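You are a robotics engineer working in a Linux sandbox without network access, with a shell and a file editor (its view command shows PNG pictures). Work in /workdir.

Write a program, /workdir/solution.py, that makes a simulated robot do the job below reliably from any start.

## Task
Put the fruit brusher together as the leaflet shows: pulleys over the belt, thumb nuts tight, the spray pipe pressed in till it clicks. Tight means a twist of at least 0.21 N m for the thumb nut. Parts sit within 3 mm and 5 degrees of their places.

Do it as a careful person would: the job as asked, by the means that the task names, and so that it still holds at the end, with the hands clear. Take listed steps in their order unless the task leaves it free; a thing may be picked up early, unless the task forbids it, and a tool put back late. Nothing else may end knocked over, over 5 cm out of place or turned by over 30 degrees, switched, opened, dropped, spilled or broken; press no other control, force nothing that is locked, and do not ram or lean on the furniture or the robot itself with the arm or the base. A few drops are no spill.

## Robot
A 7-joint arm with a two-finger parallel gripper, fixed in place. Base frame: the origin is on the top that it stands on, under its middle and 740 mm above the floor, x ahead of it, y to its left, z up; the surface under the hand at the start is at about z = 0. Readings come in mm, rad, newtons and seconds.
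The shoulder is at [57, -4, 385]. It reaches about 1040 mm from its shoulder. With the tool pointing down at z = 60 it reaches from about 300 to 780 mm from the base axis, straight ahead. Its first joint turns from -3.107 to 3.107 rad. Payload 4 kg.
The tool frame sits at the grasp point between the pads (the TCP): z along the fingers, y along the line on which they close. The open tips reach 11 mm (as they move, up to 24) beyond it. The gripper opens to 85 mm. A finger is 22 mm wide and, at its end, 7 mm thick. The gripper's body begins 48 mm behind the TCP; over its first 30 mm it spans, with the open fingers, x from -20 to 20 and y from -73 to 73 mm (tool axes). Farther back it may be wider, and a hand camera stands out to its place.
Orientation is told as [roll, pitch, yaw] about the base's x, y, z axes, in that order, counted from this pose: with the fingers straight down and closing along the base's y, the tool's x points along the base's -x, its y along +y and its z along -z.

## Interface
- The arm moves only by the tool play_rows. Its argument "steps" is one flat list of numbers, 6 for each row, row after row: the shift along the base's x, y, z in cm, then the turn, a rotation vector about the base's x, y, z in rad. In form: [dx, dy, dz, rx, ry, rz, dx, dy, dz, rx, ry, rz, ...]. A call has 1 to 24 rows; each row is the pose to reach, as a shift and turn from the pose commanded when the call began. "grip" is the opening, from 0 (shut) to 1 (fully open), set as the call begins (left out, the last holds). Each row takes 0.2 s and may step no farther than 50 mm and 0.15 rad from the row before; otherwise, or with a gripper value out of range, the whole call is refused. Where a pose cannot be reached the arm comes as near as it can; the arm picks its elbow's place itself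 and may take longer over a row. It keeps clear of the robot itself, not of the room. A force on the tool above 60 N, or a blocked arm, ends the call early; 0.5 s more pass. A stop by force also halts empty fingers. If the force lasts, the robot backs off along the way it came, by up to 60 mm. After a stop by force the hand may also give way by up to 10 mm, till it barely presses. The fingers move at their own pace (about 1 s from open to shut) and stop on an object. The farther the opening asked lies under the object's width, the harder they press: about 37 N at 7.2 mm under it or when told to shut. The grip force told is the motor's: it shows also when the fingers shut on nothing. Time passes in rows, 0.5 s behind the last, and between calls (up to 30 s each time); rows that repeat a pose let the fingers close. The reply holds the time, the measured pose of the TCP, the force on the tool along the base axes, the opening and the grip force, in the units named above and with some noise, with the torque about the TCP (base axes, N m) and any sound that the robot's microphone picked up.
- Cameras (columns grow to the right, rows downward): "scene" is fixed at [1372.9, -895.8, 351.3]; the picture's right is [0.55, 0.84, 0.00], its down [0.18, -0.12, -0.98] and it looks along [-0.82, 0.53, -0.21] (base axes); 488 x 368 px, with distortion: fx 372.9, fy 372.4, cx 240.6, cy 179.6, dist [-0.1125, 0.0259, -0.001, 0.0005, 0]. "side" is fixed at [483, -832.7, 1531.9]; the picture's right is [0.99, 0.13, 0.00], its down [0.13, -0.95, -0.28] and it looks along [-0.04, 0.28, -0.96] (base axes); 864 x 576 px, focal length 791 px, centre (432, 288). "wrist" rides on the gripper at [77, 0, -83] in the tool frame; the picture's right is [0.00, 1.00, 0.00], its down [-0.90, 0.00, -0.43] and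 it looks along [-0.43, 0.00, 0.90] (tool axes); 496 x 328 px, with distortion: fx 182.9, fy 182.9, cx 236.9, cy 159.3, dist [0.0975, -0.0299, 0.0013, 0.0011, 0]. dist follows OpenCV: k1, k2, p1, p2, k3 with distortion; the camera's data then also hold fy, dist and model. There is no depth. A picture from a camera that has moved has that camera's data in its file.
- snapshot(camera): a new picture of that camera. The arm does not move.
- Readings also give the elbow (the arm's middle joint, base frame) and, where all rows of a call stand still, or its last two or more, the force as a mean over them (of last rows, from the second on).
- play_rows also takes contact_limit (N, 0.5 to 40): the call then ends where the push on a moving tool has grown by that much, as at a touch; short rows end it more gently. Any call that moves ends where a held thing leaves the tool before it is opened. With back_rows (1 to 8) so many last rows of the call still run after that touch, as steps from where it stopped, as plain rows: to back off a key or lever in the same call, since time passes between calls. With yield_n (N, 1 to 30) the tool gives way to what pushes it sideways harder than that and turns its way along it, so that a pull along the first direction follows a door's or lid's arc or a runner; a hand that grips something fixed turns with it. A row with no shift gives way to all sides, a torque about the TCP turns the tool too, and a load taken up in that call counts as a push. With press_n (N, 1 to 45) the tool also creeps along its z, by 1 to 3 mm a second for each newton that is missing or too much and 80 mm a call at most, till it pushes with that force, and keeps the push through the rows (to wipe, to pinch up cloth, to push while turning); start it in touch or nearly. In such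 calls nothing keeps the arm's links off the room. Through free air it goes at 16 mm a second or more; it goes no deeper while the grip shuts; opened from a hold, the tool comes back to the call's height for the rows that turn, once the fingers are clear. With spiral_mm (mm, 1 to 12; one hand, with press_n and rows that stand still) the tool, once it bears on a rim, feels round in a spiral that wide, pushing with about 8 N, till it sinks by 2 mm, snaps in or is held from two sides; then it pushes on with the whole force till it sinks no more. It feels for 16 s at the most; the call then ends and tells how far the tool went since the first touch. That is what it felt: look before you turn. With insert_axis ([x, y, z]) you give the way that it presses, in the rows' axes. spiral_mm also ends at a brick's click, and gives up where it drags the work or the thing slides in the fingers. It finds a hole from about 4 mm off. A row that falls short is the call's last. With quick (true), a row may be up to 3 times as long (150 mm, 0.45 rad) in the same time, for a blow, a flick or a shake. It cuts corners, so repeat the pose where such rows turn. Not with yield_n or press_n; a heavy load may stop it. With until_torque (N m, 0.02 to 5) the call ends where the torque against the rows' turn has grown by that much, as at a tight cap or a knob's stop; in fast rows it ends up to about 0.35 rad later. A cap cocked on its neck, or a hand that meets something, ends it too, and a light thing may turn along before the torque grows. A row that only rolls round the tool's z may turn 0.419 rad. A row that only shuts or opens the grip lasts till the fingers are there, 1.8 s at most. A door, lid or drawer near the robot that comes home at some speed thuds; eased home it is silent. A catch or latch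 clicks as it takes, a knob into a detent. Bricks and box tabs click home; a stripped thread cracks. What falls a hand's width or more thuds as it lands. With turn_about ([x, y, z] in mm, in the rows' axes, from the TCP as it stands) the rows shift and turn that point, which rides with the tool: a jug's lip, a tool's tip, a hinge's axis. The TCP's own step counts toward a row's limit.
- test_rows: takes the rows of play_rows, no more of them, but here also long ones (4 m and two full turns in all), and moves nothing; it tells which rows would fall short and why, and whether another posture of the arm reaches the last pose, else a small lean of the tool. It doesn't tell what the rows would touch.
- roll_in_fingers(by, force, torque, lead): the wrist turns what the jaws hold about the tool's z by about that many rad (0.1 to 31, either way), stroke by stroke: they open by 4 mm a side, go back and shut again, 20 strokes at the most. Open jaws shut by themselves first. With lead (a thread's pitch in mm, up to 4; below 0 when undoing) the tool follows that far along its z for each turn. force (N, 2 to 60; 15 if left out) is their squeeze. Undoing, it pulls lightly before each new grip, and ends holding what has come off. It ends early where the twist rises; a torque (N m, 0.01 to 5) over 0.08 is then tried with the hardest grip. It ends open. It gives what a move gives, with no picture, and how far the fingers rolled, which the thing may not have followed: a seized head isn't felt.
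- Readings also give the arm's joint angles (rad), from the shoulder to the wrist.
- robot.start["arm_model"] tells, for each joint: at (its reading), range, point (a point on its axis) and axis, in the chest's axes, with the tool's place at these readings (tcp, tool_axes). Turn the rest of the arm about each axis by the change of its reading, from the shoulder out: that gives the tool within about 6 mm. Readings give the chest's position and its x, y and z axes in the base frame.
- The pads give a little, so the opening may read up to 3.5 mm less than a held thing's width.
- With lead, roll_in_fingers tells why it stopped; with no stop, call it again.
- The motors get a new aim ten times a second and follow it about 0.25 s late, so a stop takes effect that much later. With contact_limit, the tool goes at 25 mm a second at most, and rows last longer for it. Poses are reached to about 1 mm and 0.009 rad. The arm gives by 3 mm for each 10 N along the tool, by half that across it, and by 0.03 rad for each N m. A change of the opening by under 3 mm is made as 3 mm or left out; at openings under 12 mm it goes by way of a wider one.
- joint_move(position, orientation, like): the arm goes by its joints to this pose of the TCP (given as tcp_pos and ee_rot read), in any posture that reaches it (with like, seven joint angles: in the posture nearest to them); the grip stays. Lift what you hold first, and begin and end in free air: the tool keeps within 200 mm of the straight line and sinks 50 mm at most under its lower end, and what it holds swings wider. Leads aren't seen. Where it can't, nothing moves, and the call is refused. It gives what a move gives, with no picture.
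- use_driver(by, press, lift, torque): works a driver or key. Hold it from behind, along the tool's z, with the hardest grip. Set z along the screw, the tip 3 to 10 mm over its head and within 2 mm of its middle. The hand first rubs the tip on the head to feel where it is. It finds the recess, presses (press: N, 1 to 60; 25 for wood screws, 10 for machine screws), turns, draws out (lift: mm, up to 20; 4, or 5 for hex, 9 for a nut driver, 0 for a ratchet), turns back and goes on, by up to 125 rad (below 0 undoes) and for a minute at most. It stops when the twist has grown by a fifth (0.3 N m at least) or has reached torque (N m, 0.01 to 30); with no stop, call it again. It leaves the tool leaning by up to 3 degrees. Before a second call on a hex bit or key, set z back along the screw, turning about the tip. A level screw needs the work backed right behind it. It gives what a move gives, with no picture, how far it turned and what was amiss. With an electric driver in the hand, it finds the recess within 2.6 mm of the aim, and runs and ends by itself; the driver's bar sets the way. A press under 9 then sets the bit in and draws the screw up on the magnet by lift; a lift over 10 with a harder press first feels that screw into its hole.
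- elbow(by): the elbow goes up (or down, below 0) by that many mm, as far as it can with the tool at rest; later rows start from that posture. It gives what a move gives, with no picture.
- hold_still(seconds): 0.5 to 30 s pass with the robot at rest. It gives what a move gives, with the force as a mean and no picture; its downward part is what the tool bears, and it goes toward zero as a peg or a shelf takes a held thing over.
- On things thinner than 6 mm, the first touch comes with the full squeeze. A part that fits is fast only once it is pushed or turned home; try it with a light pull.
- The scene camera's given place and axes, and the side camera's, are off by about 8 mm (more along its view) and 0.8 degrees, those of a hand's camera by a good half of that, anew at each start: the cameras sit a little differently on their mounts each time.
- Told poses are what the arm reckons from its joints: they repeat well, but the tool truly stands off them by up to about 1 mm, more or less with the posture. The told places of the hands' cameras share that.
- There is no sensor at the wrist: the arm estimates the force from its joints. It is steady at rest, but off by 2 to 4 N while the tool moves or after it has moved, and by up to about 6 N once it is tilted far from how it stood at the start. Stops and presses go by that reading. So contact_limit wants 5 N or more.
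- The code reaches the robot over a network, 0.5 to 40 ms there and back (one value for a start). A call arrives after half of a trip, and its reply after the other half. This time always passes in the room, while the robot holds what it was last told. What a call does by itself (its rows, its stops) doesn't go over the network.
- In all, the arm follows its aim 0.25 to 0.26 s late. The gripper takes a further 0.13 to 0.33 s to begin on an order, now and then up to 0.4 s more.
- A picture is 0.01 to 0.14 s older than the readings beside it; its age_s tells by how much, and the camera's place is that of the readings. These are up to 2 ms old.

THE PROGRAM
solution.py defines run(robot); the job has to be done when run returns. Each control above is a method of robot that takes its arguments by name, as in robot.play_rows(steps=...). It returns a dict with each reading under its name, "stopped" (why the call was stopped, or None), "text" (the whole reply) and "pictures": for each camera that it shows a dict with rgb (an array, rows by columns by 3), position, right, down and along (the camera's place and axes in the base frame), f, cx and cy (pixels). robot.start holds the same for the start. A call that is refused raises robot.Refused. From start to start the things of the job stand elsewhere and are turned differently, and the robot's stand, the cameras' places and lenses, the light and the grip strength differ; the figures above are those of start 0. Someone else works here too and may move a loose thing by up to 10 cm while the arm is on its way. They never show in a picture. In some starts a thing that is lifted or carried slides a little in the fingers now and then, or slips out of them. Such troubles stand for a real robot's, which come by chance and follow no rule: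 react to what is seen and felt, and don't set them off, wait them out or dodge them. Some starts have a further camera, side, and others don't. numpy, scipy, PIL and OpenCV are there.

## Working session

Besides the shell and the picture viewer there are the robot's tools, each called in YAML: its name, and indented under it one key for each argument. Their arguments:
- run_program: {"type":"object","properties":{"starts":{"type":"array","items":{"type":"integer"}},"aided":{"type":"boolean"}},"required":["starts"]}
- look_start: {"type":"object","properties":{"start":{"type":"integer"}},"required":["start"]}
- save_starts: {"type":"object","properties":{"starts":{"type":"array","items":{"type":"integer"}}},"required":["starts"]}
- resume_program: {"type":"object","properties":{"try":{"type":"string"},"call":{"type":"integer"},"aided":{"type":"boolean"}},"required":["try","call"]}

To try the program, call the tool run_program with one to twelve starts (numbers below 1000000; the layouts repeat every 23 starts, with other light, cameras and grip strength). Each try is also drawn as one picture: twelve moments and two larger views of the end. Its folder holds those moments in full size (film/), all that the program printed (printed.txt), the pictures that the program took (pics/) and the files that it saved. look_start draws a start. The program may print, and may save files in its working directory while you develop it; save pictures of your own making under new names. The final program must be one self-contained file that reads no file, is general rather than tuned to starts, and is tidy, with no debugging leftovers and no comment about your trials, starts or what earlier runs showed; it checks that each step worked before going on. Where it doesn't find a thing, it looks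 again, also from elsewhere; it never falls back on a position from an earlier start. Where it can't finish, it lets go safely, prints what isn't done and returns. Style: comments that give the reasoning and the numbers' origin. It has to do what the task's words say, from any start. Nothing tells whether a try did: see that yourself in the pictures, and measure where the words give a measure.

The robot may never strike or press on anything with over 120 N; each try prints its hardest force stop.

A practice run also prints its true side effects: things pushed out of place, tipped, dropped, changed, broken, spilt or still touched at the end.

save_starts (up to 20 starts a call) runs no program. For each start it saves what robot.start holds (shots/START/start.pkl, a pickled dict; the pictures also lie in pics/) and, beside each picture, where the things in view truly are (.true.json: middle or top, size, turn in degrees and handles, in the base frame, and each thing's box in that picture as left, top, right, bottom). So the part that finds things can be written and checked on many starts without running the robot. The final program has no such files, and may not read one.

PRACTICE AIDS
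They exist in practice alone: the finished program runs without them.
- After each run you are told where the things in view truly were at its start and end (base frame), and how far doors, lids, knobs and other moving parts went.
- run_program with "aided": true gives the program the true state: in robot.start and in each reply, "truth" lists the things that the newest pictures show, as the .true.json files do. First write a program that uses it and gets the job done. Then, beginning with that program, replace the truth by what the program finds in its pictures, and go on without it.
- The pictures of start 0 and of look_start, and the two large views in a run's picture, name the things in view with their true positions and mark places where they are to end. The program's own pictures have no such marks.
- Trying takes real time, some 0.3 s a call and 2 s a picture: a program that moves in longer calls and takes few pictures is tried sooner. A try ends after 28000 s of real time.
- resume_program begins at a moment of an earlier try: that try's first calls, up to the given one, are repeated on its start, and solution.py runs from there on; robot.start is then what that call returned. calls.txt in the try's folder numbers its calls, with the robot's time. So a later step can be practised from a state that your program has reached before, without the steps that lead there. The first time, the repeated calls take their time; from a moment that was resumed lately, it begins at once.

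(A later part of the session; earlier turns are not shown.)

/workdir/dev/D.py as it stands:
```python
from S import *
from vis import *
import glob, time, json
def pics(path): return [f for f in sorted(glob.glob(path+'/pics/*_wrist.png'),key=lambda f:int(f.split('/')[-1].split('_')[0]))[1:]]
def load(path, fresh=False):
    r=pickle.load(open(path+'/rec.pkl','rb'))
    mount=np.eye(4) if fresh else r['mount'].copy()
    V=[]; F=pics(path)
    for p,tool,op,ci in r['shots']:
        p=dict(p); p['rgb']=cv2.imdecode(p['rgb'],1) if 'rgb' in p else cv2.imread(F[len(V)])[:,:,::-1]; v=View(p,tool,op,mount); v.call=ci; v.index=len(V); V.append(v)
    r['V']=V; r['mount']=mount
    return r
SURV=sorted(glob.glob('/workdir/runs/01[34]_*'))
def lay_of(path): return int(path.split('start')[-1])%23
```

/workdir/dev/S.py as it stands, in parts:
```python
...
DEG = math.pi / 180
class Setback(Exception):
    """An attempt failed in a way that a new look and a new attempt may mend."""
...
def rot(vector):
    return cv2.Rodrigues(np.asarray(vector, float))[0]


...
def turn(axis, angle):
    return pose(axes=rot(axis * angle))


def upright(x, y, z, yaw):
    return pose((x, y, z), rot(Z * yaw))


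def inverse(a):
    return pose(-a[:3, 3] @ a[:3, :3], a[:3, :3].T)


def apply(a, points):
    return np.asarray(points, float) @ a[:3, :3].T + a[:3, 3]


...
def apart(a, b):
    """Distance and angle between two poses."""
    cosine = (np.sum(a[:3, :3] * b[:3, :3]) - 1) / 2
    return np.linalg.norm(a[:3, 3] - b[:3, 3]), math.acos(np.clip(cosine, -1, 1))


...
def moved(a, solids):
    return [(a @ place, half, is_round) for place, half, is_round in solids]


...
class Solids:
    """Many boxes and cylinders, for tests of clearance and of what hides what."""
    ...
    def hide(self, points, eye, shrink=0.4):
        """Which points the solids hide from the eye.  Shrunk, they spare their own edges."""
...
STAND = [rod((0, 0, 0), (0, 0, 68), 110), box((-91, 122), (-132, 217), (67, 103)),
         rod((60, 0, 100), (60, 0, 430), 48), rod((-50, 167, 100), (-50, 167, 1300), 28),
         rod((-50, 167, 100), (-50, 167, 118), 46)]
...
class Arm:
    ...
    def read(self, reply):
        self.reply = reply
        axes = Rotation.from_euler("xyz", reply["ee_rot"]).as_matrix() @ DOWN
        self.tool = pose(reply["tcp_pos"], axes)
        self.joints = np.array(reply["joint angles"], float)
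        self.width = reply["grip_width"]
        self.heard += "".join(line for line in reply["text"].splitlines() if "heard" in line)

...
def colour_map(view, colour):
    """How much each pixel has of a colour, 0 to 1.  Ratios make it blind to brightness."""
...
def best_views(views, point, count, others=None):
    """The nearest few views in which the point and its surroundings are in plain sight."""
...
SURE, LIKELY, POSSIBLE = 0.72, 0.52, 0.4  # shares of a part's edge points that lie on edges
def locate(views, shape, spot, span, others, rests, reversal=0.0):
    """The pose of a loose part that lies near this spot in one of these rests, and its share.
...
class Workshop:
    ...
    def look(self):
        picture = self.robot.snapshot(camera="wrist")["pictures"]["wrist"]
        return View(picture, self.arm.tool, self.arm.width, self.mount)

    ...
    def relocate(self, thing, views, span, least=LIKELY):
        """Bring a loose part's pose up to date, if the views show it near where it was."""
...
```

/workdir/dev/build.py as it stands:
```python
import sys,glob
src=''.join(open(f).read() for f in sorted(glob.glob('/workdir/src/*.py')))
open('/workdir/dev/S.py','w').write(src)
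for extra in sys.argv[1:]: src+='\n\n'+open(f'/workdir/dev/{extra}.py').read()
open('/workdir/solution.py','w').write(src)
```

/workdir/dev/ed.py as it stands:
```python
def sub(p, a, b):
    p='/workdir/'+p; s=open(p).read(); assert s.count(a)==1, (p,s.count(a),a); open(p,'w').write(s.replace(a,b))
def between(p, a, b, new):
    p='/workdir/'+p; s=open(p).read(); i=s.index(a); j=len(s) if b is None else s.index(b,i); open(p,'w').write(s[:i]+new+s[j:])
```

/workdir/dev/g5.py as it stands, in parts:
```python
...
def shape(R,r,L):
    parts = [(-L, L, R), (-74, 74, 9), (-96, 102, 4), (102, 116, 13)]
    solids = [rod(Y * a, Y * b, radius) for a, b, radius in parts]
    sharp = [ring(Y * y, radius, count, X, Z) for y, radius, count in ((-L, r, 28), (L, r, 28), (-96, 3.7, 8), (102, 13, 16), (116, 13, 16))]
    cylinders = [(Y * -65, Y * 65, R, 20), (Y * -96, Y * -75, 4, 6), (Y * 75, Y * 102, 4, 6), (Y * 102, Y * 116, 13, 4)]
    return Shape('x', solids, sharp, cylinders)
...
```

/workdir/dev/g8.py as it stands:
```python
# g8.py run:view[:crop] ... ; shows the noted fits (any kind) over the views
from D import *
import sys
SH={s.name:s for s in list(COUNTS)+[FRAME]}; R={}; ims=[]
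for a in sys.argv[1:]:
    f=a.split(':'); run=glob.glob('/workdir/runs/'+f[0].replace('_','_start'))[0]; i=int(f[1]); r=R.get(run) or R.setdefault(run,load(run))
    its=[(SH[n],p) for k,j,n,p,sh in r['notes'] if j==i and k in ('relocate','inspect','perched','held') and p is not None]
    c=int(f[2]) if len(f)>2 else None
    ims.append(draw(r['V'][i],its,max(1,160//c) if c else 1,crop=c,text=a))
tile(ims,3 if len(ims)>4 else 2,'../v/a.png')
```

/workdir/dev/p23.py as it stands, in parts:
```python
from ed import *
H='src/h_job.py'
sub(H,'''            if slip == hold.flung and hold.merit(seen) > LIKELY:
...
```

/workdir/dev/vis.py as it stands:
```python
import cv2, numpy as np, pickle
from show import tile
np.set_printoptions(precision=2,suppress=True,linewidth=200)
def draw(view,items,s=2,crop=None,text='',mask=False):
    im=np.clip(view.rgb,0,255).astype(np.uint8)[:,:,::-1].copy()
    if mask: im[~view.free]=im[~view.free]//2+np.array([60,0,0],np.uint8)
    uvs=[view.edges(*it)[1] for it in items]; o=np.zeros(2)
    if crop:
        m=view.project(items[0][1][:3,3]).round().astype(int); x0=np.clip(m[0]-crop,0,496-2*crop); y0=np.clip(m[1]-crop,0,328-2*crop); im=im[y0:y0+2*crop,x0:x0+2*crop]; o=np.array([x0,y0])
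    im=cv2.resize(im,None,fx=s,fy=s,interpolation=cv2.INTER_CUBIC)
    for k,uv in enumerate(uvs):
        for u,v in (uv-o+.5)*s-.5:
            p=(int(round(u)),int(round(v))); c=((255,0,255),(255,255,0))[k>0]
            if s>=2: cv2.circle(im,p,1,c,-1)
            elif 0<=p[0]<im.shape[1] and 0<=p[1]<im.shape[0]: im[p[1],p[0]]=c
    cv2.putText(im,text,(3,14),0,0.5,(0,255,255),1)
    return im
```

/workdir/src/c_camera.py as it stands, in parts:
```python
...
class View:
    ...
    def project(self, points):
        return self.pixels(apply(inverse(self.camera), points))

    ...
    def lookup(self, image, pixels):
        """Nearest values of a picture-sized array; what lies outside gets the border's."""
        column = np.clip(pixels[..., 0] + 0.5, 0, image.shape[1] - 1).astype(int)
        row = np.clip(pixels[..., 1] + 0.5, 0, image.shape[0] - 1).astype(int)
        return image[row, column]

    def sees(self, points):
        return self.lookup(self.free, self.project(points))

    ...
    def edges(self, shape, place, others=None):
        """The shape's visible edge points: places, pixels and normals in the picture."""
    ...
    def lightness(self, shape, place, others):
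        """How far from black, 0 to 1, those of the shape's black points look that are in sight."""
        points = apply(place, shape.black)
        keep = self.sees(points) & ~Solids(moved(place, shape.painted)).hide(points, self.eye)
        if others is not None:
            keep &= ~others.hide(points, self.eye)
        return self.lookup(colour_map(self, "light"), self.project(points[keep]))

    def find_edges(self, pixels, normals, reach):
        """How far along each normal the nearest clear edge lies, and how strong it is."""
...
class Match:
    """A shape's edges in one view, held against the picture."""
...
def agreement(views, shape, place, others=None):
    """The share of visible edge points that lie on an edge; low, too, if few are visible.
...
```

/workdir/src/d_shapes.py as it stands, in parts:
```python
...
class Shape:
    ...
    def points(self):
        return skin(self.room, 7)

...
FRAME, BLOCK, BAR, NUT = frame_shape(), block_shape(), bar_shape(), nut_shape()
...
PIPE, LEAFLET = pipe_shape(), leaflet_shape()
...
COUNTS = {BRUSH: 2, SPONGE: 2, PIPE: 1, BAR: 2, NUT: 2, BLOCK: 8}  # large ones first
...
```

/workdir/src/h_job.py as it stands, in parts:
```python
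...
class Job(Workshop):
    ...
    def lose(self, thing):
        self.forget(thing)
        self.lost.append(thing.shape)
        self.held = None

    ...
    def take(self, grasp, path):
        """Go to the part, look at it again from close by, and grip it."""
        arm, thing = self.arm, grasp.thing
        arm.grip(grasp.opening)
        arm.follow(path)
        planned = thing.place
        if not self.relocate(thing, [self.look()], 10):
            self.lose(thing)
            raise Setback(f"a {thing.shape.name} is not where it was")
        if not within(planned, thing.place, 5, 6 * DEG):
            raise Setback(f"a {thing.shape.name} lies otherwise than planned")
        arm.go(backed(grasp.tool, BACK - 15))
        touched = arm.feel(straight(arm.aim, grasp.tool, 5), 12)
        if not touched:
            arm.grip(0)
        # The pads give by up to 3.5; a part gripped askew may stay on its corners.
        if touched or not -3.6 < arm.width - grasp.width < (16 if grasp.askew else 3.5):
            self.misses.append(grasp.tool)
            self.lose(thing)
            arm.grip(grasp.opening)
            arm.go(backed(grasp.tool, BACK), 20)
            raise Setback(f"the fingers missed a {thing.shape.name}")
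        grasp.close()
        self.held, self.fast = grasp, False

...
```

```bash
cd /workdir/dev; cat > n6.py <<'EOF'
from D import *
import sys
SH={s.name:s for s in COUNTS}
def truth_yaw(k):
    for f in glob.glob(f'/workdir/shots/{k}/pics/*.true.json'):
        for t in json.load(open(f))['things']:
            if 'roller' in t['name']: return t['yaw']*DEG
runs=sorted(glob.glob('/workdir/runs/043_*')+glob.glob('/workdir/runs/022_*')+glob.glob('/workdir/runs/020_*'))[int(sys.argv[1])::2]
for run in runs:
    if run.endswith('022_start474'): continue
    try: r=load(run)
    except Exception as e: print(run,e); continue
    fr=r['frame']; others=Solids(STAND+moved(fr,FRAME.solids)+moved(r['leaflet'],LEAFLET.solids)); ty=rot(Z*truth_yaw(lay_of(run)))@Y
    out=[]
    for k,i,n,p,s in r['notes']:
        if 'roller' not in n or s<.5: continue
        sh=SH[n]; v=r['V'][i]
        if k=='relocate' and abs(p[2,3]-32.6)<3:
            if p[:3,1]@ty<0: p=p@turn(Z,np.pi)
            res=[]
            for q in (p,p@turn(Z,np.pi)):
                along=q[:3,:3]@sh.rests[0][0,:3]; spot=upright(*q[:2,3],0,math.atan2(along[1],along[0]))
                pl,share=locate([v],sh,spot,10,others,sh.rests,0.15); res.append(('+' if pl[:3,1]@ty>0 else 'WRONG')+f'{share:.2f}')
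            out.append(f'v{i} {s:.2f}:'+'/'.join(res))
        if k=='inspect':
            out.append(f'I{i} {s:.2f}:{agreement([v],sh,p,others):.2f}/{agreement([v],sh,p@turn(Z,np.pi),others):.2f}')
    sv=[]
    for n,p in r['world']:
        if 'roller' in n:
            sh=SH[n]; near=best_views(r['V'][:18],p[:3,3],3,others); along=p[:3,:3]@sh.rests[0][0,:3]; spot=upright(*p[:2,3],0,math.atan2(along[1],along[0]))
            pl,share=locate(near,sh,spot,10,others,sh.rests); sv.append(('+' if p[:3,1]@ty>0 else 'WAS_WRONG')+('+' if pl[:3,1]@ty>0 else 'WRONG')+f'{share:.2f}/{agreement(near,sh,pl@turn(Z,np.pi),others):.2f}')
    print(run[-12:],' '.join(out),'| S',' '.join(sv),flush=True)
EOF
(python n6.py 0 > a0.txt & python n6.py 1 > a1.txt; wait); cat a0.txt a1.txt
```

```text
020_start302 v52 0.84:+0.83/+0.83 v58 0.82:+0.82/+0.82 I60 0.79:0.75/0.19 I66 0.83:0.80/0.22 v67 0.69:+0.70/+0.70 I69 0.70:0.67/0.08 v70 0.73:+0.73/+0.73 I72 0.76:0.66/0.11 | S ++0.77/0.23 ++0.74/0.16 ++0.77/0.17 ++0.75/0.15
020_start306 v16 0.81:+0.88/+0.88 v53 0.87:+0.77/+0.77 I55 0.86:0.73/0.28 v56 0.74:+0.74/+0.74 v76 0.52:WRONG0.12/WRONG0.12 v114 0.52:+0.03/WRONG-0.04 | S ++0.74/0.14 ++0.80/0.18 ++0.83/0.18 ++0.80/0.20
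020_start311 v16 0.85:+0.88/+0.88 v93 0.80:+0.88/+0.88 | S ++0.79/0.17 ++0.76/0.18 ++0.83/0.19 ++0.72/0.09
020_start319 v16 0.79:+0.83/+0.83 v61 0.62:+0.62/+0.62 I63 0.72:0.68/0.22 v64 0.66:+0.67/+0.67 I69 0.72:0.69/0.13 v70 0.70:+0.53/+0.53 I72 0.68:0.60/0.21 v73 0.71:+0.71/+0.71 I75 0.77:0.64/0.16 | S ++0.77/0.23 ++0.74/0.16 ++0.75/0.14 ++0.79/0.17
022_start460 v53 0.75:+0.72/+0.72 I55 0.88:0.74/0.31 v56 0.81:+0.82/+0.82 I58 0.82:0.78/0.27 v59 0.68:+0.68/+0.68 I61 0.75:0.74/0.20 v62 0.75:+0.73/+0.73 I64 0.76:0.71/0.29 | S ++0.81/0.24 ++0.76/0.17 ++0.78/0.26 ++0.76/0.15
022_start466 v16 0.80:+0.69/+0.69 v45 0.64:+0.64/+0.64 I47 0.75:0.71/0.19 v48 0.69:+0.69/+0.69 I50 0.72:0.59/0.21 v51 0.69:+0.69/+0.69 I53 0.79:0.67/0.22 v54 0.75:+0.76/+0.76 I56 0.81:0.69/0.22 | S ++0.83/0.25 ++0.78/0.18 ++0.80/0.20 ++0.72/0.14
022_start472 v16 0.81:+0.81/+0.81 v17 0.78:+0.80/+0.80 v58 0.73:+0.75/+0.75 I60 0.81:0.62/0.26 v61 0.79:+0.79/+0.79 I63 0.97:0.77/0.22 v64 0.72:+0.72/+0.72 I66 0.71:0.70/0.24 v67 0.69:+0.70/+0.70 I69 0.92:0.77/0.15 | S ++0.81/0.15 ++0.76/0.13 ++0.79/0.13 ++0.81/0.18
022_start478 v44 0.77:+0.80/+0.80 I46 0.83:0.72/0.22 v47 0.73:+0.73/+0.73 I49 0.77:0.76/0.19 v50 0.75:+0.77/+0.77 I52 0.86:0.79/0.25 v53 0.86:+0.84/+0.84 I55 0.79:0.69/0.21 | S ++0.84/0.19 ++0.81/0.26 ++0.85/0.24 ++0.79/0.18
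022_start480 v53 0.65:+0.67/+0.67 I55 0.75:0.73/0.28 v56 0.76:+0.83/+0.83 I58 0.81:0.80/0.25 v59 0.77:+0.76/+0.76 v62 0.81:+0.78/+0.78 I64 0.85:0.76/0.28 v65 0.87:+0.87/+0.87 I67 0.84:0.76/0.26 | S ++0.86/0.28 ++0.79/0.18 ++0.84/0.22 ++0.79/0.15
043_start474 v16 0.81:+0.75/WRONG0.69 v52 0.74:+0.76/+0.76 I54 0.70:0.55/0.21 v55 0.68:+0.77/+0.77 I57 0.75:0.65/0.26 v58 0.70:+0.70/+0.70 I60 0.75:0.53/0.14 v61 0.59:+0.62/+0.62 v62 0.65:+0.66/+0.66 v63 0.62:+0.67/+0.67 I65 0.62:0.57/0.09 | S ++0.79/0.26 ++0.77/0.26 ++0.81/0.24 ++0.79/0.27
043_start692 v55 0.71:+0.71/+0.71 I57 0.77:0.74/0.13 v58 0.73:+0.73/+0.73 I60 0.72:0.65/0.11 v61 0.72:+0.79/+0.79 I63 0.80:0.74/0.22 v64 0.80:+0.73/+0.73 I66 0.79:0.66/0.20 | S ++0.86/0.28 ++0.80/0.23 ++0.82/0.21 ++0.78/0.25
043_start695 v43 0.87:+0.88/+0.88 I45 0.88:0.80/0.25 v46 0.76:+0.76/+0.76 I48 0.80:0.70/0.19 v49 0.78:+0.76/+0.76 v50 0.72:+0.71/+0.71 v51 0.77:+0.74/+0.74 v52 0.74:+0.74/+0.74 v63 0.73:+0.76/+0.76 v64 0.77:+0.76/+0.76 v65 0.80:+0.80/+0.80 I67 0.67:0.57/0.10 v68 0.74:+0.75/+0.75 I70 0.76:0.68/0.18 | S ++0.81/0.22 ++0.77/0.31 ++0.80/0.14 ++0.79/0.25
043_start698 v16 0.81:+0.80/+0.80 v17 0.70:+0.75/+0.75 v47 0.78:+0.78/+0.78 I49 0.71:0.68/0.15 v50 0.75:+0.76/+0.76 I52 0.62:0.57/0.06 v53 0.71:+0.70/+0.70 I55 0.66:0.54/0.07 v56 0.68:+0.69/+0.69 I58 0.64:0.54/0.07 | S ++0.77/0.15 ++0.75/0.24 ++0.75/0.15 ++0.73/0.09
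043_start701 v47 0.70:+0.68/+0.68 I49 0.93:0.83/0.28 v50 0.76:+0.75/+0.75 I52 0.89:0.84/0.32 v53 0.77:+0.77/+0.77 I55 0.79:0.72/0.26 v56 0.83:+0.83/+0.83 I58 0.84:0.72/0.25 | S ++0.80/0.18 ++0.79/0.23 ++0.85/0.22 ++0.75/0.17
043_start707 v16 0.83:+0.82/+0.82 v46 0.70:+0.68/+0.68 I48 0.85:0.75/0.22 v49 0.71:+0.71/+0.71 I51 0.73:0.69/0.14 v52 0.83:+0.84/+0.84 I54 0.89:0.82/0.29 v55 0.77:+0.77/+0.77 I57 0.79:0.66/0.25 | S ++0.81/0.18 ++0.78/0.14 ++0.85/0.21 ++0.83/0.22
020_start303 v52 0.73:+0.72/+0.72 I54 0.79:0.64/0.17 v55 0.64:+0.64/+0.64 I57 0.65:0.52/0.07 v58 0.83:+0.71/+0.71 I60 0.85:0.70/0.24 v61 0.84:+0.83/+0.83 | S ++0.81/0.19 ++0.80/0.23 ++0.78/0.18 ++0.79/0.19
020_start308 v48 0.88:+0.87/+0.87 I50 0.85:0.75/0.23 v51 0.76:+0.77/+0.77 v55 0.82:+0.81/+0.81 I57 0.83:0.76/0.22 I63 0.74:0.66/0.13 v64 0.66:+0.66/+0.66 I66 0.74:0.63/0.11 | S ++0.79/0.19 ++0.73/0.09 ++0.85/0.18 ++0.79/0.15
020_start317 v53 0.62:+0.68/+0.68 v54 0.72:+0.71/+0.71 v58 0.69:+0.69/+0.69 v59 0.70:+0.72/+0.72 I61 0.81:0.58/0.20 v62 0.66:+0.66/+0.66 I64 0.83:0.75/0.26 v65 0.70:+0.69/+0.69 I67 0.84:0.70/0.34 | S ++0.84/0.28 ++0.81/0.19 ++0.77/0.14 ++0.75/0.13
020_start321 v57 0.74:+0.72/+0.72 I59 0.92:0.90/0.36 v60 0.78:+0.79/+0.79 I62 0.79:0.72/0.24 v63 0.62:+0.68/+0.68 v64 0.72:+0.71/+0.71 v67 0.74:+0.73/+0.73 v71 0.69:+0.72/+0.72 v102 0.60:+0.60/+0.60 I105 0.74:0.63/0.11 | S ++0.75/0.16 ++0.78/0.18 ++0.83/0.21 ++0.76/0.17
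022_start463 v40 0.77:+0.70/+0.70 I42 0.88:0.80/0.37 v43 0.81:+0.71/+0.71 I45 0.73:0.61/0.15 v46 0.73:+0.74/+0.74 I48 0.73:0.65/0.16 v49 0.65:+0.65/+0.65 I51 0.75:0.59/0.17 | S ++0.79/0.19 ++0.78/0.21 ++0.83/0.21 ++0.80/0.19
022_start469 v45 0.71:+0.71/+0.71 I47 0.83:0.73/0.22 v48 0.72:+0.74/+0.74 I50 0.72:0.64/0.13 v51 0.79:+0.79/+0.79 I53 0.84:0.76/0.22 v54 0.66:+0.62/+0.62 I56 0.76:0.64/0.22 | S ++0.76/0.15 ++0.75/0.12 ++0.81/0.20 ++0.76/0.12
022_start473 v44 0.78:+0.86/+0.86 I46 0.79:0.67/0.16 v47 0.84:+0.84/+0.84 I49 0.84:0.80/0.25 v50 0.74:+0.73/+0.73 I52 0.72:0.57/0.12 v53 0.79:+0.78/+0.78 I55 0.76:0.69/0.19 | S ++0.81/0.16 ++0.79/0.25 ++0.81/0.22 ++0.77/0.15
022_start475 v59 0.81:+0.81/+0.81 v62 0.54:+0.51/WRONG0.58 v63 0.53:+0.34/WRONG0.37 I66 0.95:0.87/0.33 v67 0.78:+0.72/+0.72 I69 0.87:0.83/0.32 v70 0.78:+0.78/+0.78 I72 0.75:0.68/0.23 v73 0.78:+0.76/+0.76 I75 0.81:0.68/0.19 | S ++0.84/0.22 ++0.78/0.17 ++0.86/0.24 ++0.81/0.24
022_start479 v46 0.83:+0.82/+0.82 I48 0.94:0.85/0.30 v49 0.76:+0.75/+0.75 I51 0.89:0.83/0.31 v52 0.79:+0.78/+0.78 I54 0.82:0.67/0.32 v55 0.76:+0.76/+0.76 I57 0.79:0.70/0.20 | S ++0.82/0.20 ++0.79/0.18 ++0.80/0.14 ++0.82/0.18
022_start482 v16 0.73:+0.78/+0.78 v17 0.84:+0.79/+0.79 v43 0.69:+0.72/+0.72 I45 0.75:0.67/0.16 v46 0.76:+0.77/+0.77 I48 0.87:0.73/0.27 v49 0.68:+0.67/+0.67 I51 0.79:0.70/0.16 v52 0.73:+0.74/+0.74 I54 0.83:0.75/0.23 | S ++0.74/0.18 ++0.72/0.12 ++0.65/0.12 ++0.83/0.25
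043_start691 v16 0.79:+0.82/WRONG0.76 v52 0.78:+0.80/+0.80 I54 0.85:0.69/0.28 v55 0.82:+0.81/+0.81 I57 0.89:0.81/0.36 v58 0.75:+0.75/+0.75 I60 0.73:0.58/0.20 v61 0.77:+0.76/+0.76 I63 0.83:0.76/0.34 | S ++0.74/0.14 ++0.75/0.23 ++0.83/0.24 ++0.75/0.18
043_start694 v44 0.76:+0.77/+0.77 I46 0.74:0.74/0.16 v47 0.71:+0.71/+0.71 I49 0.71:0.66/0.11 v50 0.78:+0.81/+0.81 I52 0.83:0.71/0.22 v53 0.74:+0.83/+0.83 I55 0.85:0.73/0.26 | S ++0.84/0.26 ++0.76/0.15 ++0.86/0.22 ++0.77/0.15
043_start697 v43 0.79:+0.71/+0.71 I45 0.83:0.74/0.23 v46 0.76:+0.78/+0.78 I48 0.77:0.67/0.18 v49 0.72:+0.70/+0.70 v52 0.67:+0.67/+0.67 I54 0.71:0.61/0.16 v55 0.72:+0.72/+0.72 I57 0.70:0.64/0.15 | S ++0.80/0.22 ++0.77/0.18 ++0.82/0.26 ++0.75/0.19
043_start700 v43 0.80:+0.77/+0.77 I45 0.84:0.80/0.26 v46 0.83:+0.83/+0.83 I48 0.83:0.78/0.27 v49 0.73:+0.73/+0.73 I51 0.73:0.68/0.17 v52 0.83:+0.82/+0.82 I54 0.79:0.68/0.23 | S ++0.79/0.18 ++0.76/0.16 ++0.84/0.21 ++0.78/0.22
043_start706 v21 0.73:+0.76/+0.76 v70 0.72:+0.72/+0.72 I72 0.77:0.69/0.18 v73 0.71:+0.53/+0.53 v74 0.73:+0.65/+0.65 v78 0.72:+0.70/+0.70 I80 0.64:0.53/0.11 v81 0.71:+0.70/+0.70 I83 0.65:0.57/0.06 I86 0.73:0.63/0.17 | S ++0.77/0.18 ++0.75/0.18 ++0.76/0.20 ++0.66/0.13
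043_start711 v54 0.72:+0.57/+0.57 v55 0.71:+0.67/+0.67 I57 0.80:0.32/0.71 v58 0.78:+0.79/+0.79 I60 0.80:0.70/0.24 v61 0.73:+0.73/+0.73 I63 0.62:0.62/0.11 v64 0.65:+0.66/+0.66 I66 0.76:0.64/0.19 | S ++0.81/0.20 ++0.77/0.23 ++0.86/0.26 ++0.80/0.20
```

```bash
cd /workdir/dev; cat > n7.py <<'EOF'
from D import *
SH={s.name:s for s in COUNTS}
out=[]
for run,i in (('043_start711',54),('043_start706',73),('020_start319',70),('043_start474',61)):
    r=load('/workdir/runs/'+run); fr=r['frame']; v=r['V'][i]
    k,_,n,p,s=[x for x in r['notes'] if x[0]=='relocate' and x[1]==i][0]; sh=SH[n]
    me=min([w for m,w in r['world'] if m==n],key=lambda w:apart(w,p)[0])
    others=Solids(STAND+moved(fr,FRAME.solids)+moved(r['leaflet'],LEAFLET.solids))
    along=me[:3,:3]@sh.rests[0][0,:3]; spot=upright(*me[:2,3],0,math.atan2(along[1],along[0]))
    pl,share=locate([v],sh,spot,10,others,sh.rests,0.15)
    print(run,i,s,share,(inverse(me)@pl)[:3,3].round(1),v.lightness(sh,pl,others).round(1))
    m=Match(v,sh,pl,others,1.5); pts,px,nr=v.edges(sh,pl,others)
    im=cv2.resize(v.rgb.astype(np.uint8)[:,:,::-1],None,fx=2,fy=2,interpolation=cv2.INTER_CUBIC)
    for q in px: cv2.circle(im,tuple((q*2+.5).round().astype(int)),1,(0,0,255),-1)
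    for q in v.project(m.points[abs(m.offset)<.8]): cv2.circle(im,tuple((q*2+.5).round().astype(int)),1,(0,255,0),-1)
    out.append(im)
cv2.imwrite('/workdir/v/a.png',np.vstack([np.hstack(out[:2]),np.hstack(out[2:])]))
EOF
python n7.py
```

```text
043_start711 54 0.7232142857142857 0.54234236 [-0.1 -0.1 -0.2] [1. 0. 1. 1. 0. 0. 0. 1.]
043_start706 73 0.7079646017699115 0.52536166 [ 0.   0.2 -0.4] [0.7 0.  0.  1.  0.  0.  0.  1. ]
020_start319 70 0.7027027027027027 0.53335565 [ 0.9  0.6 -0.3] [1.  0.4 1.  1.  0.  0.  0.  1. ]
043_start474 61 0.5925925925925926 0.5923077 [ 0.   0.6 -0.1] [0. 0. 0. 0. 0. 0. 0. 0. 0. 0. 0. 0. 0. 0. 0.]
```

View /workdir/v/a.png

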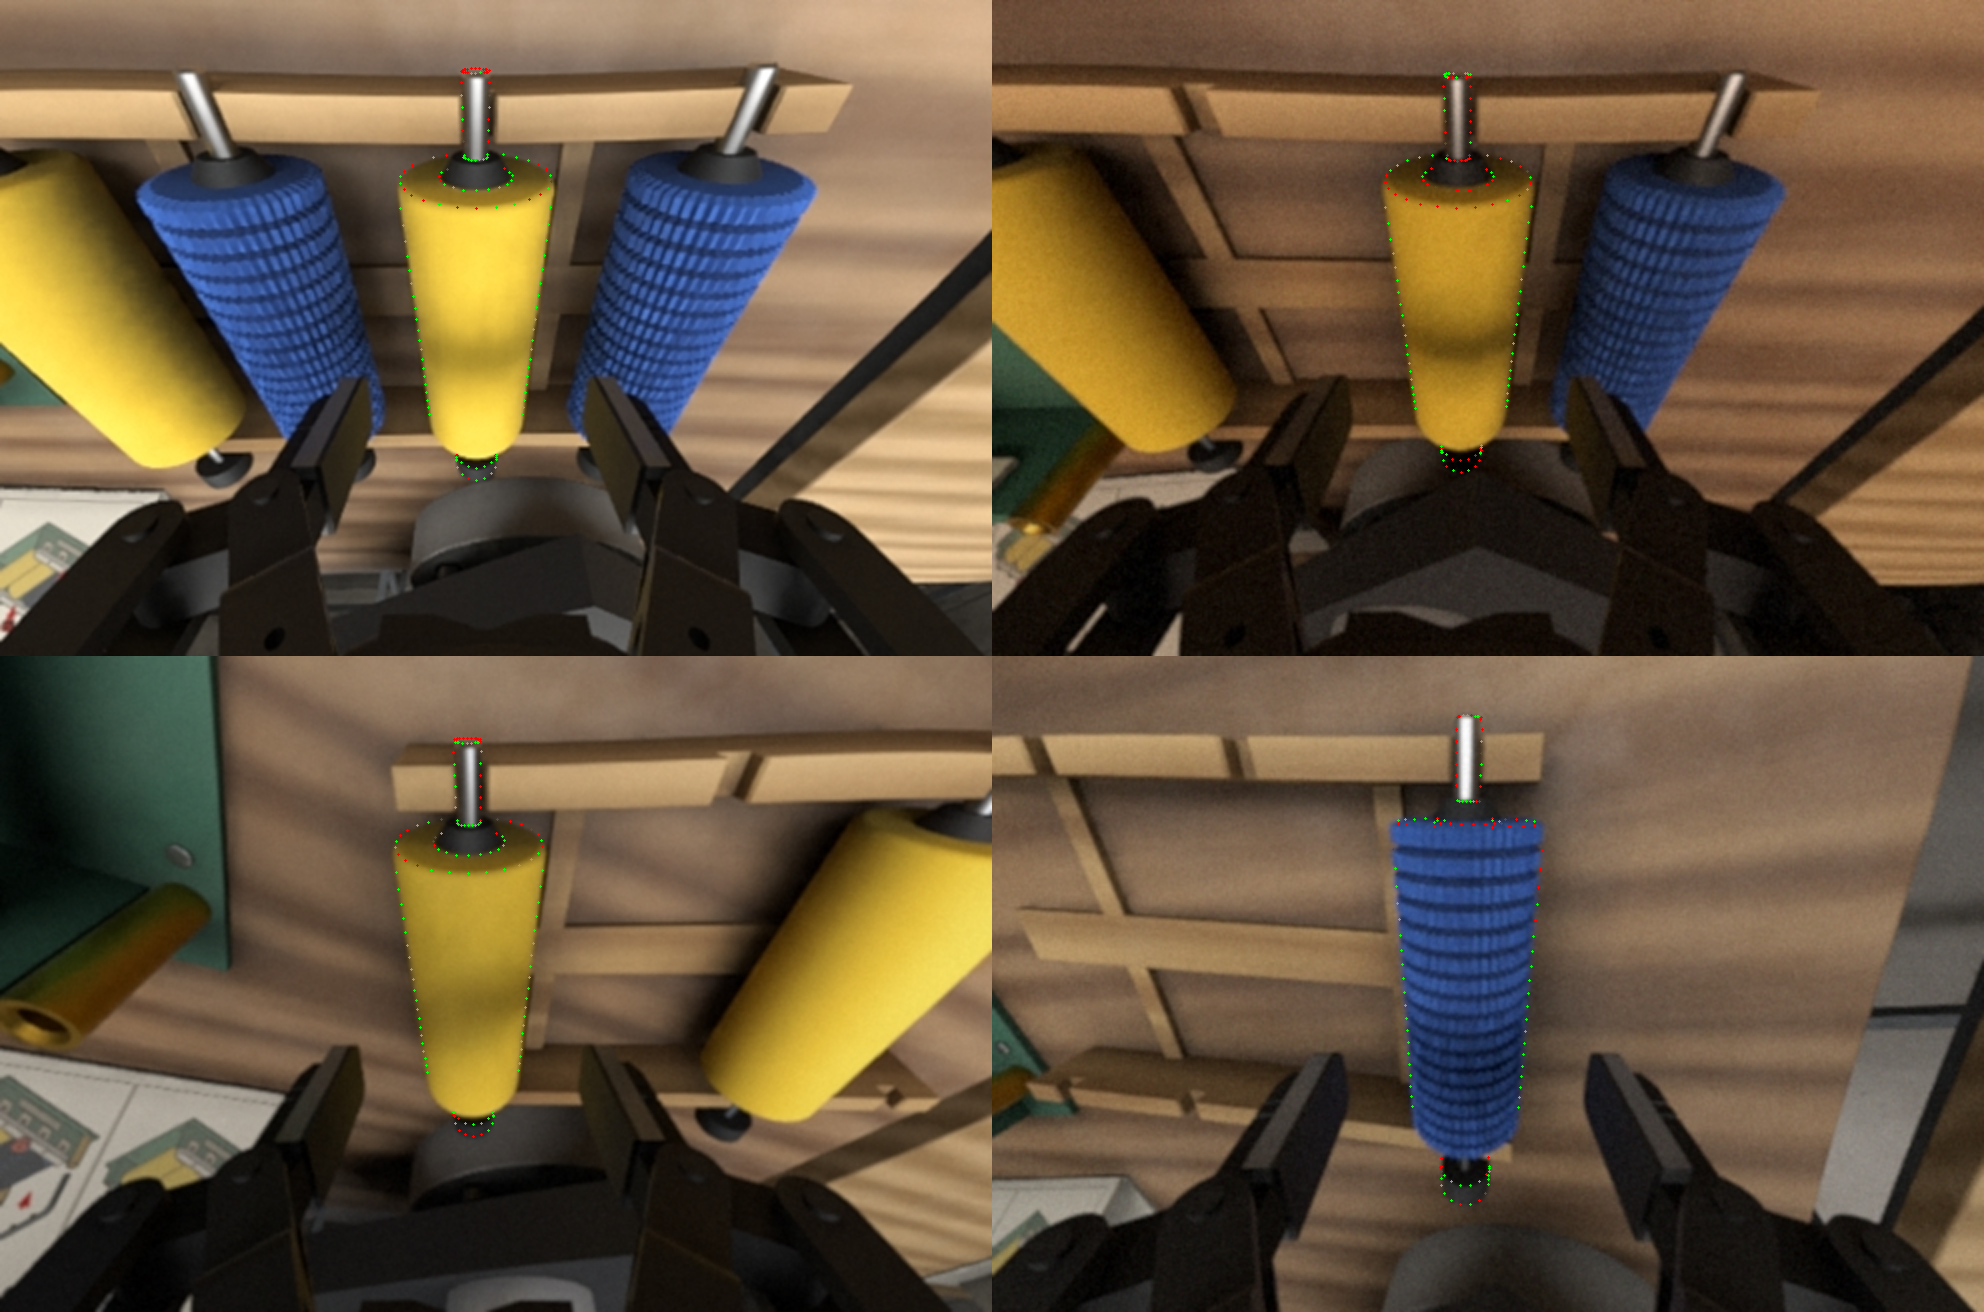

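```bash
cd /workdir/dev; cat > p26.py <<'EOF'
from ed import *
between('src/c_camera.py','    def lightness(','    def find_edges(','''    def lightness(self, shape, place, others):
        """How far from black, 0 to 1, the shape's black points look that are well in sight."""
        points = apply(place, shape.black)
        keep = self.sees(points)
        for solids in filter(None, (Solids(moved(place, shape.painted)), others)):
            keep &= ~solids.hide(points, self.eye, shrink=-3)
        return self.lookup(colour_map(self, "light"), self.project(points[keep]))

''')
EOF
python p26.py; python build.py rec r_job; python n7.py; (python n6.py 0 > a0.txt & python n6.py 1 > a1.txt; wait); cat a0.txt a1.txt | python -c "
import sys,re
T=sys.stdin.read()
import numpy as np
I=np.array([[float(x) for x in m] for m in re.findall(r'I\d+ [\d.]+:([-\d.]+)/([-\d.]+)',T)]); print('inspect',np.percentile(I,[0,2,10,50,90,98,100],axis=0).round(2).T)
S=np.array([[float(x) for x in m] for m in re.findall(r'\+\+([-\d.]+)/([-\d.]+)',T)]); print('survey',len(S),np.percentile(S,[0,2,10,50,90,98,100],axis=0).round(2).T)
R=np.array([[float(x) for x in m] for m in re.findall(r'v\d+ ([\d.]+):\+([-\d.]+)',T)]); print('reloc',len(R),np.percentile(R,[0,2,10,50,90,98,100],axis=0).round(2).T)
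for l in T.splitlines():
    w=re.findall(r'\S+ \S*WRONG\S*',l)
    if w: print(l[:12],w)
"
```

```text
043_start711 54 0.7232142857142857 0.6756757 [-0.1 -0.1 -0.2] [0.]
043_start706 73 0.7079646017699115 0.55333334 [ 0.   0.2 -0.4] [0.]
020_start319 70 0.7027027027027027 0.7027027 [ 0.9  0.6 -0.3] [0.]
043_start474 61 0.5925925925925926 0.5923077 [ 0.   0.6 -0.1] [0. 0. 0. 0. 0. 0. 0. 0.]
inspect [[0.32 0.57 0.63 0.73 0.81 0.85 0.9 ]
 [0.06 0.07 0.11 0.22 0.31 0.36 0.71]]
survey 124 [[0.65 0.72 0.75 0.79 0.84 0.86 0.86]
 [0.09 0.1  0.14 0.18 0.25 0.28 0.31]]
reloc 153 [[0.52 0.59 0.66 0.74 0.83 0.87 0.88]
 [0.03 0.56 0.66 0.74 0.83 0.88 0.88]]
020_start306 ['v76 0.52:WRONG0.52/WRONG0.52', 'v114 0.52:+0.03/WRONG-0.04']
043_start474 ['v16 0.81:+0.75/WRONG0.69']
022_start475 ['v62 0.54:+0.51/WRONG0.58', 'v63 0.53:+0.45/WRONG0.37']
043_start691 ['v16 0.79:+0.82/WRONG0.76']
```

```bash
cd /workdir/dev; cat > p27.py <<'EOF'
from ed import *
sub('src/h_job.py','''        if not self.relocate(thing, [self.look()], 10):
            self.lose(thing)
            raise Setback(f"a {thing.shape.name} is not where it was")''','''        # A part is unlikely to have left its holder, and one view may show few of its edges.
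        if not self.relocate(thing, [self.look()], 10, POSSIBLE if thing.stored else LIKELY):
            self.lose(thing)
            raise Setback(f"a {thing.shape.name} is not where it was")''')
EOF
python p27.py; python build.py rec r_job; cat ../src/b_arm.py | sed -n 1,75p; python - <<'EOF'
from D import *
r=load('/workdir/runs/043_start474')
for n,p,f in r['things']:
    if not f or n=='clamp bar': print(n,f,(inverse(r['frame'])@p).round(2)[:3].tolist())
print(r['frame'].round(2))
EOF
python g8.py 043_474:81
```

```text
# --------------------------------------------------------------------------- the robot

DOWN = np.diag([-1.0, 1.0, -1.0])  # the tool's axes when roll, pitch and yaw are 0
OPEN = 85.0                        # the widest opening
SHOULDER = np.array([60.0, 0.0, 385.0])
WRIST = 309.5                      # from the TCP back to the middle of the wrist
ARM_SPAN = 730.0                   # upper arm 421 plus forearm 314, short of dead straight
EASY_POSTURE = np.array([0.0, 0.5, 0.0, 1.4, 0.0, 1.2, 0.0])  # elbow up, wrist unwound

# The robot's own stand: foot, plate, the arm's column, and a pole with its flange.
STAND = [rod((0, 0, 0), (0, 0, 68), 110), box((-91, 122), (-132, 217), (67, 103)),
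         rod((60, 0, 100), (60, 0, 430), 48), rod((-50, 167, 100), (-50, 167, 1300), 28),
         rod((-50, 167, 100), (-50, 167, 118), 46)]


def finger_tip(opening):
    """How far the tips reach beyond the TCP: they swing on links 57.5 long."""
    return math.sqrt(57.5 ** 2 - (opening / 2 - 5.7) ** 2) - 33.0


def finger_solids(opening):
    """Both fingers in the tool's frame: pad, its backing, and the widening knuckle."""
    tip, inner = finger_tip(opening), opening / 2
    layers = [(11, 0, 7, 0, 37), (8, 7, 11, 6, 37), (14, 0, 22, 37, 47), (19.5, 0, 31, 47, 60)]
    return [box((-x, x), (side * (inner + near), side * (inner + far)), (tip - low, tip - high))
            for x, near, far, low, high in layers for side in (-1, 1)]


def body_solids(opening):
    """The rest of the hand: links, palm, barrel, camera, its counterpart, wrist module."""
    outer = min(opening / 2 + 40, 73)
    links = [box((-20, 20), (side * opening / 2, side * outer), (finger_tip(opening) - 60, -56))
             for side in (-1, 1)]
    return links + [box((-20, 20), (-40, 40), (-48, -56)), box((-20, 20), (-69, 69), (-56, -93)),
                    rod((0, 0, -93), (0, 0, -250), 40), box((66, 99), (-15, 15), (-118, -79)),
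                    box((-58, -36), (-22, 22), (-121, -82)), box((30, 78), (-48, 48), (-170, -137))]


@functools.lru_cache(maxsize=None)
def hand_points(opening):
    """Points on the hand, close enough on the fingers that no pin fits between them."""
    return np.concatenate([skin(finger_solids(opening), 6), skin(body_solids(opening), 11)])


def polar(tool):
    """A tool pose as bearing, radius and height about the first joint, twist and lean.

    The twist is 0 with the camera on the outer side, where the last joint is near 0.
    """
    x, y, z = tool[:3, 3] - SHOULDER * [1, 1, 0]
    bearing = math.atan2(y, x)
    axes = rot(Z * -bearing) @ tool[:3, :3]
    lean = np.cross(-Z, axes[:, 2])
    sine = np.linalg.norm(lean)
    lean *= math.atan2(sine, -axes[2, 2]) / max(sine, 1e-9)
    return np.array([bearing, math.hypot(x, y), z, yaw_of(rot(-lean) @ axes), lean[0], lean[1]])


def from_polar(values):
    bearing, radius, z, twist, lean_x, lean_y = values
    axes = rot(Z * bearing) @ rot([lean_x, lean_y, 0]) @ rot(Z * (twist + math.pi)) @ DOWN
    return pose((SHOULDER[0] + radius * math.cos(bearing), radius * math.sin(bearing), z), axes)


def raised(tool, height):
    return shift(0, 0, height) @ tool


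def backed(tool, distance):
    return tool @ shift(0, 0, -distance)


def wrist_span(tool):
spray pipe False [[-0.96, 0.26, -0.0, 366.46], [-0.26, -0.96, 0.0, -1.12], [-0.0, 0.0, 1.0, 100.79]]
clamp bar True [[1.0, -0.0, 0.0, -0.0], [-0.0, 1.0, -0.0, 85.0], [0.0, -0.0, 1.0, 75.0]]
thumb nut False [[-0.04, -1.0, -0.0, -314.52], [1.0, -0.04, 0.0, -189.84], [-0.0, -0.0, 1.0, 0.4]]
thumb nut False [[-0.51, -0.86, -0.0, -146.22], [0.86, -0.51, 0.0, -144.51], [-0.0, -0.0, 1.0, 0.25]]
clamp bar False [[1.0, -0.0, -0.03, 42.1], [-0.03, 0.0, -1.0, -114.59], [0.0, 1.0, 0.0, 10.62]]
[[  0.71  -0.71   0.   561.66]
 [  0.71   0.71   0.    89.05]
 [ -0.     0.     1.    -0.39]
 [  0.     0.     0.     1.  ]]
```

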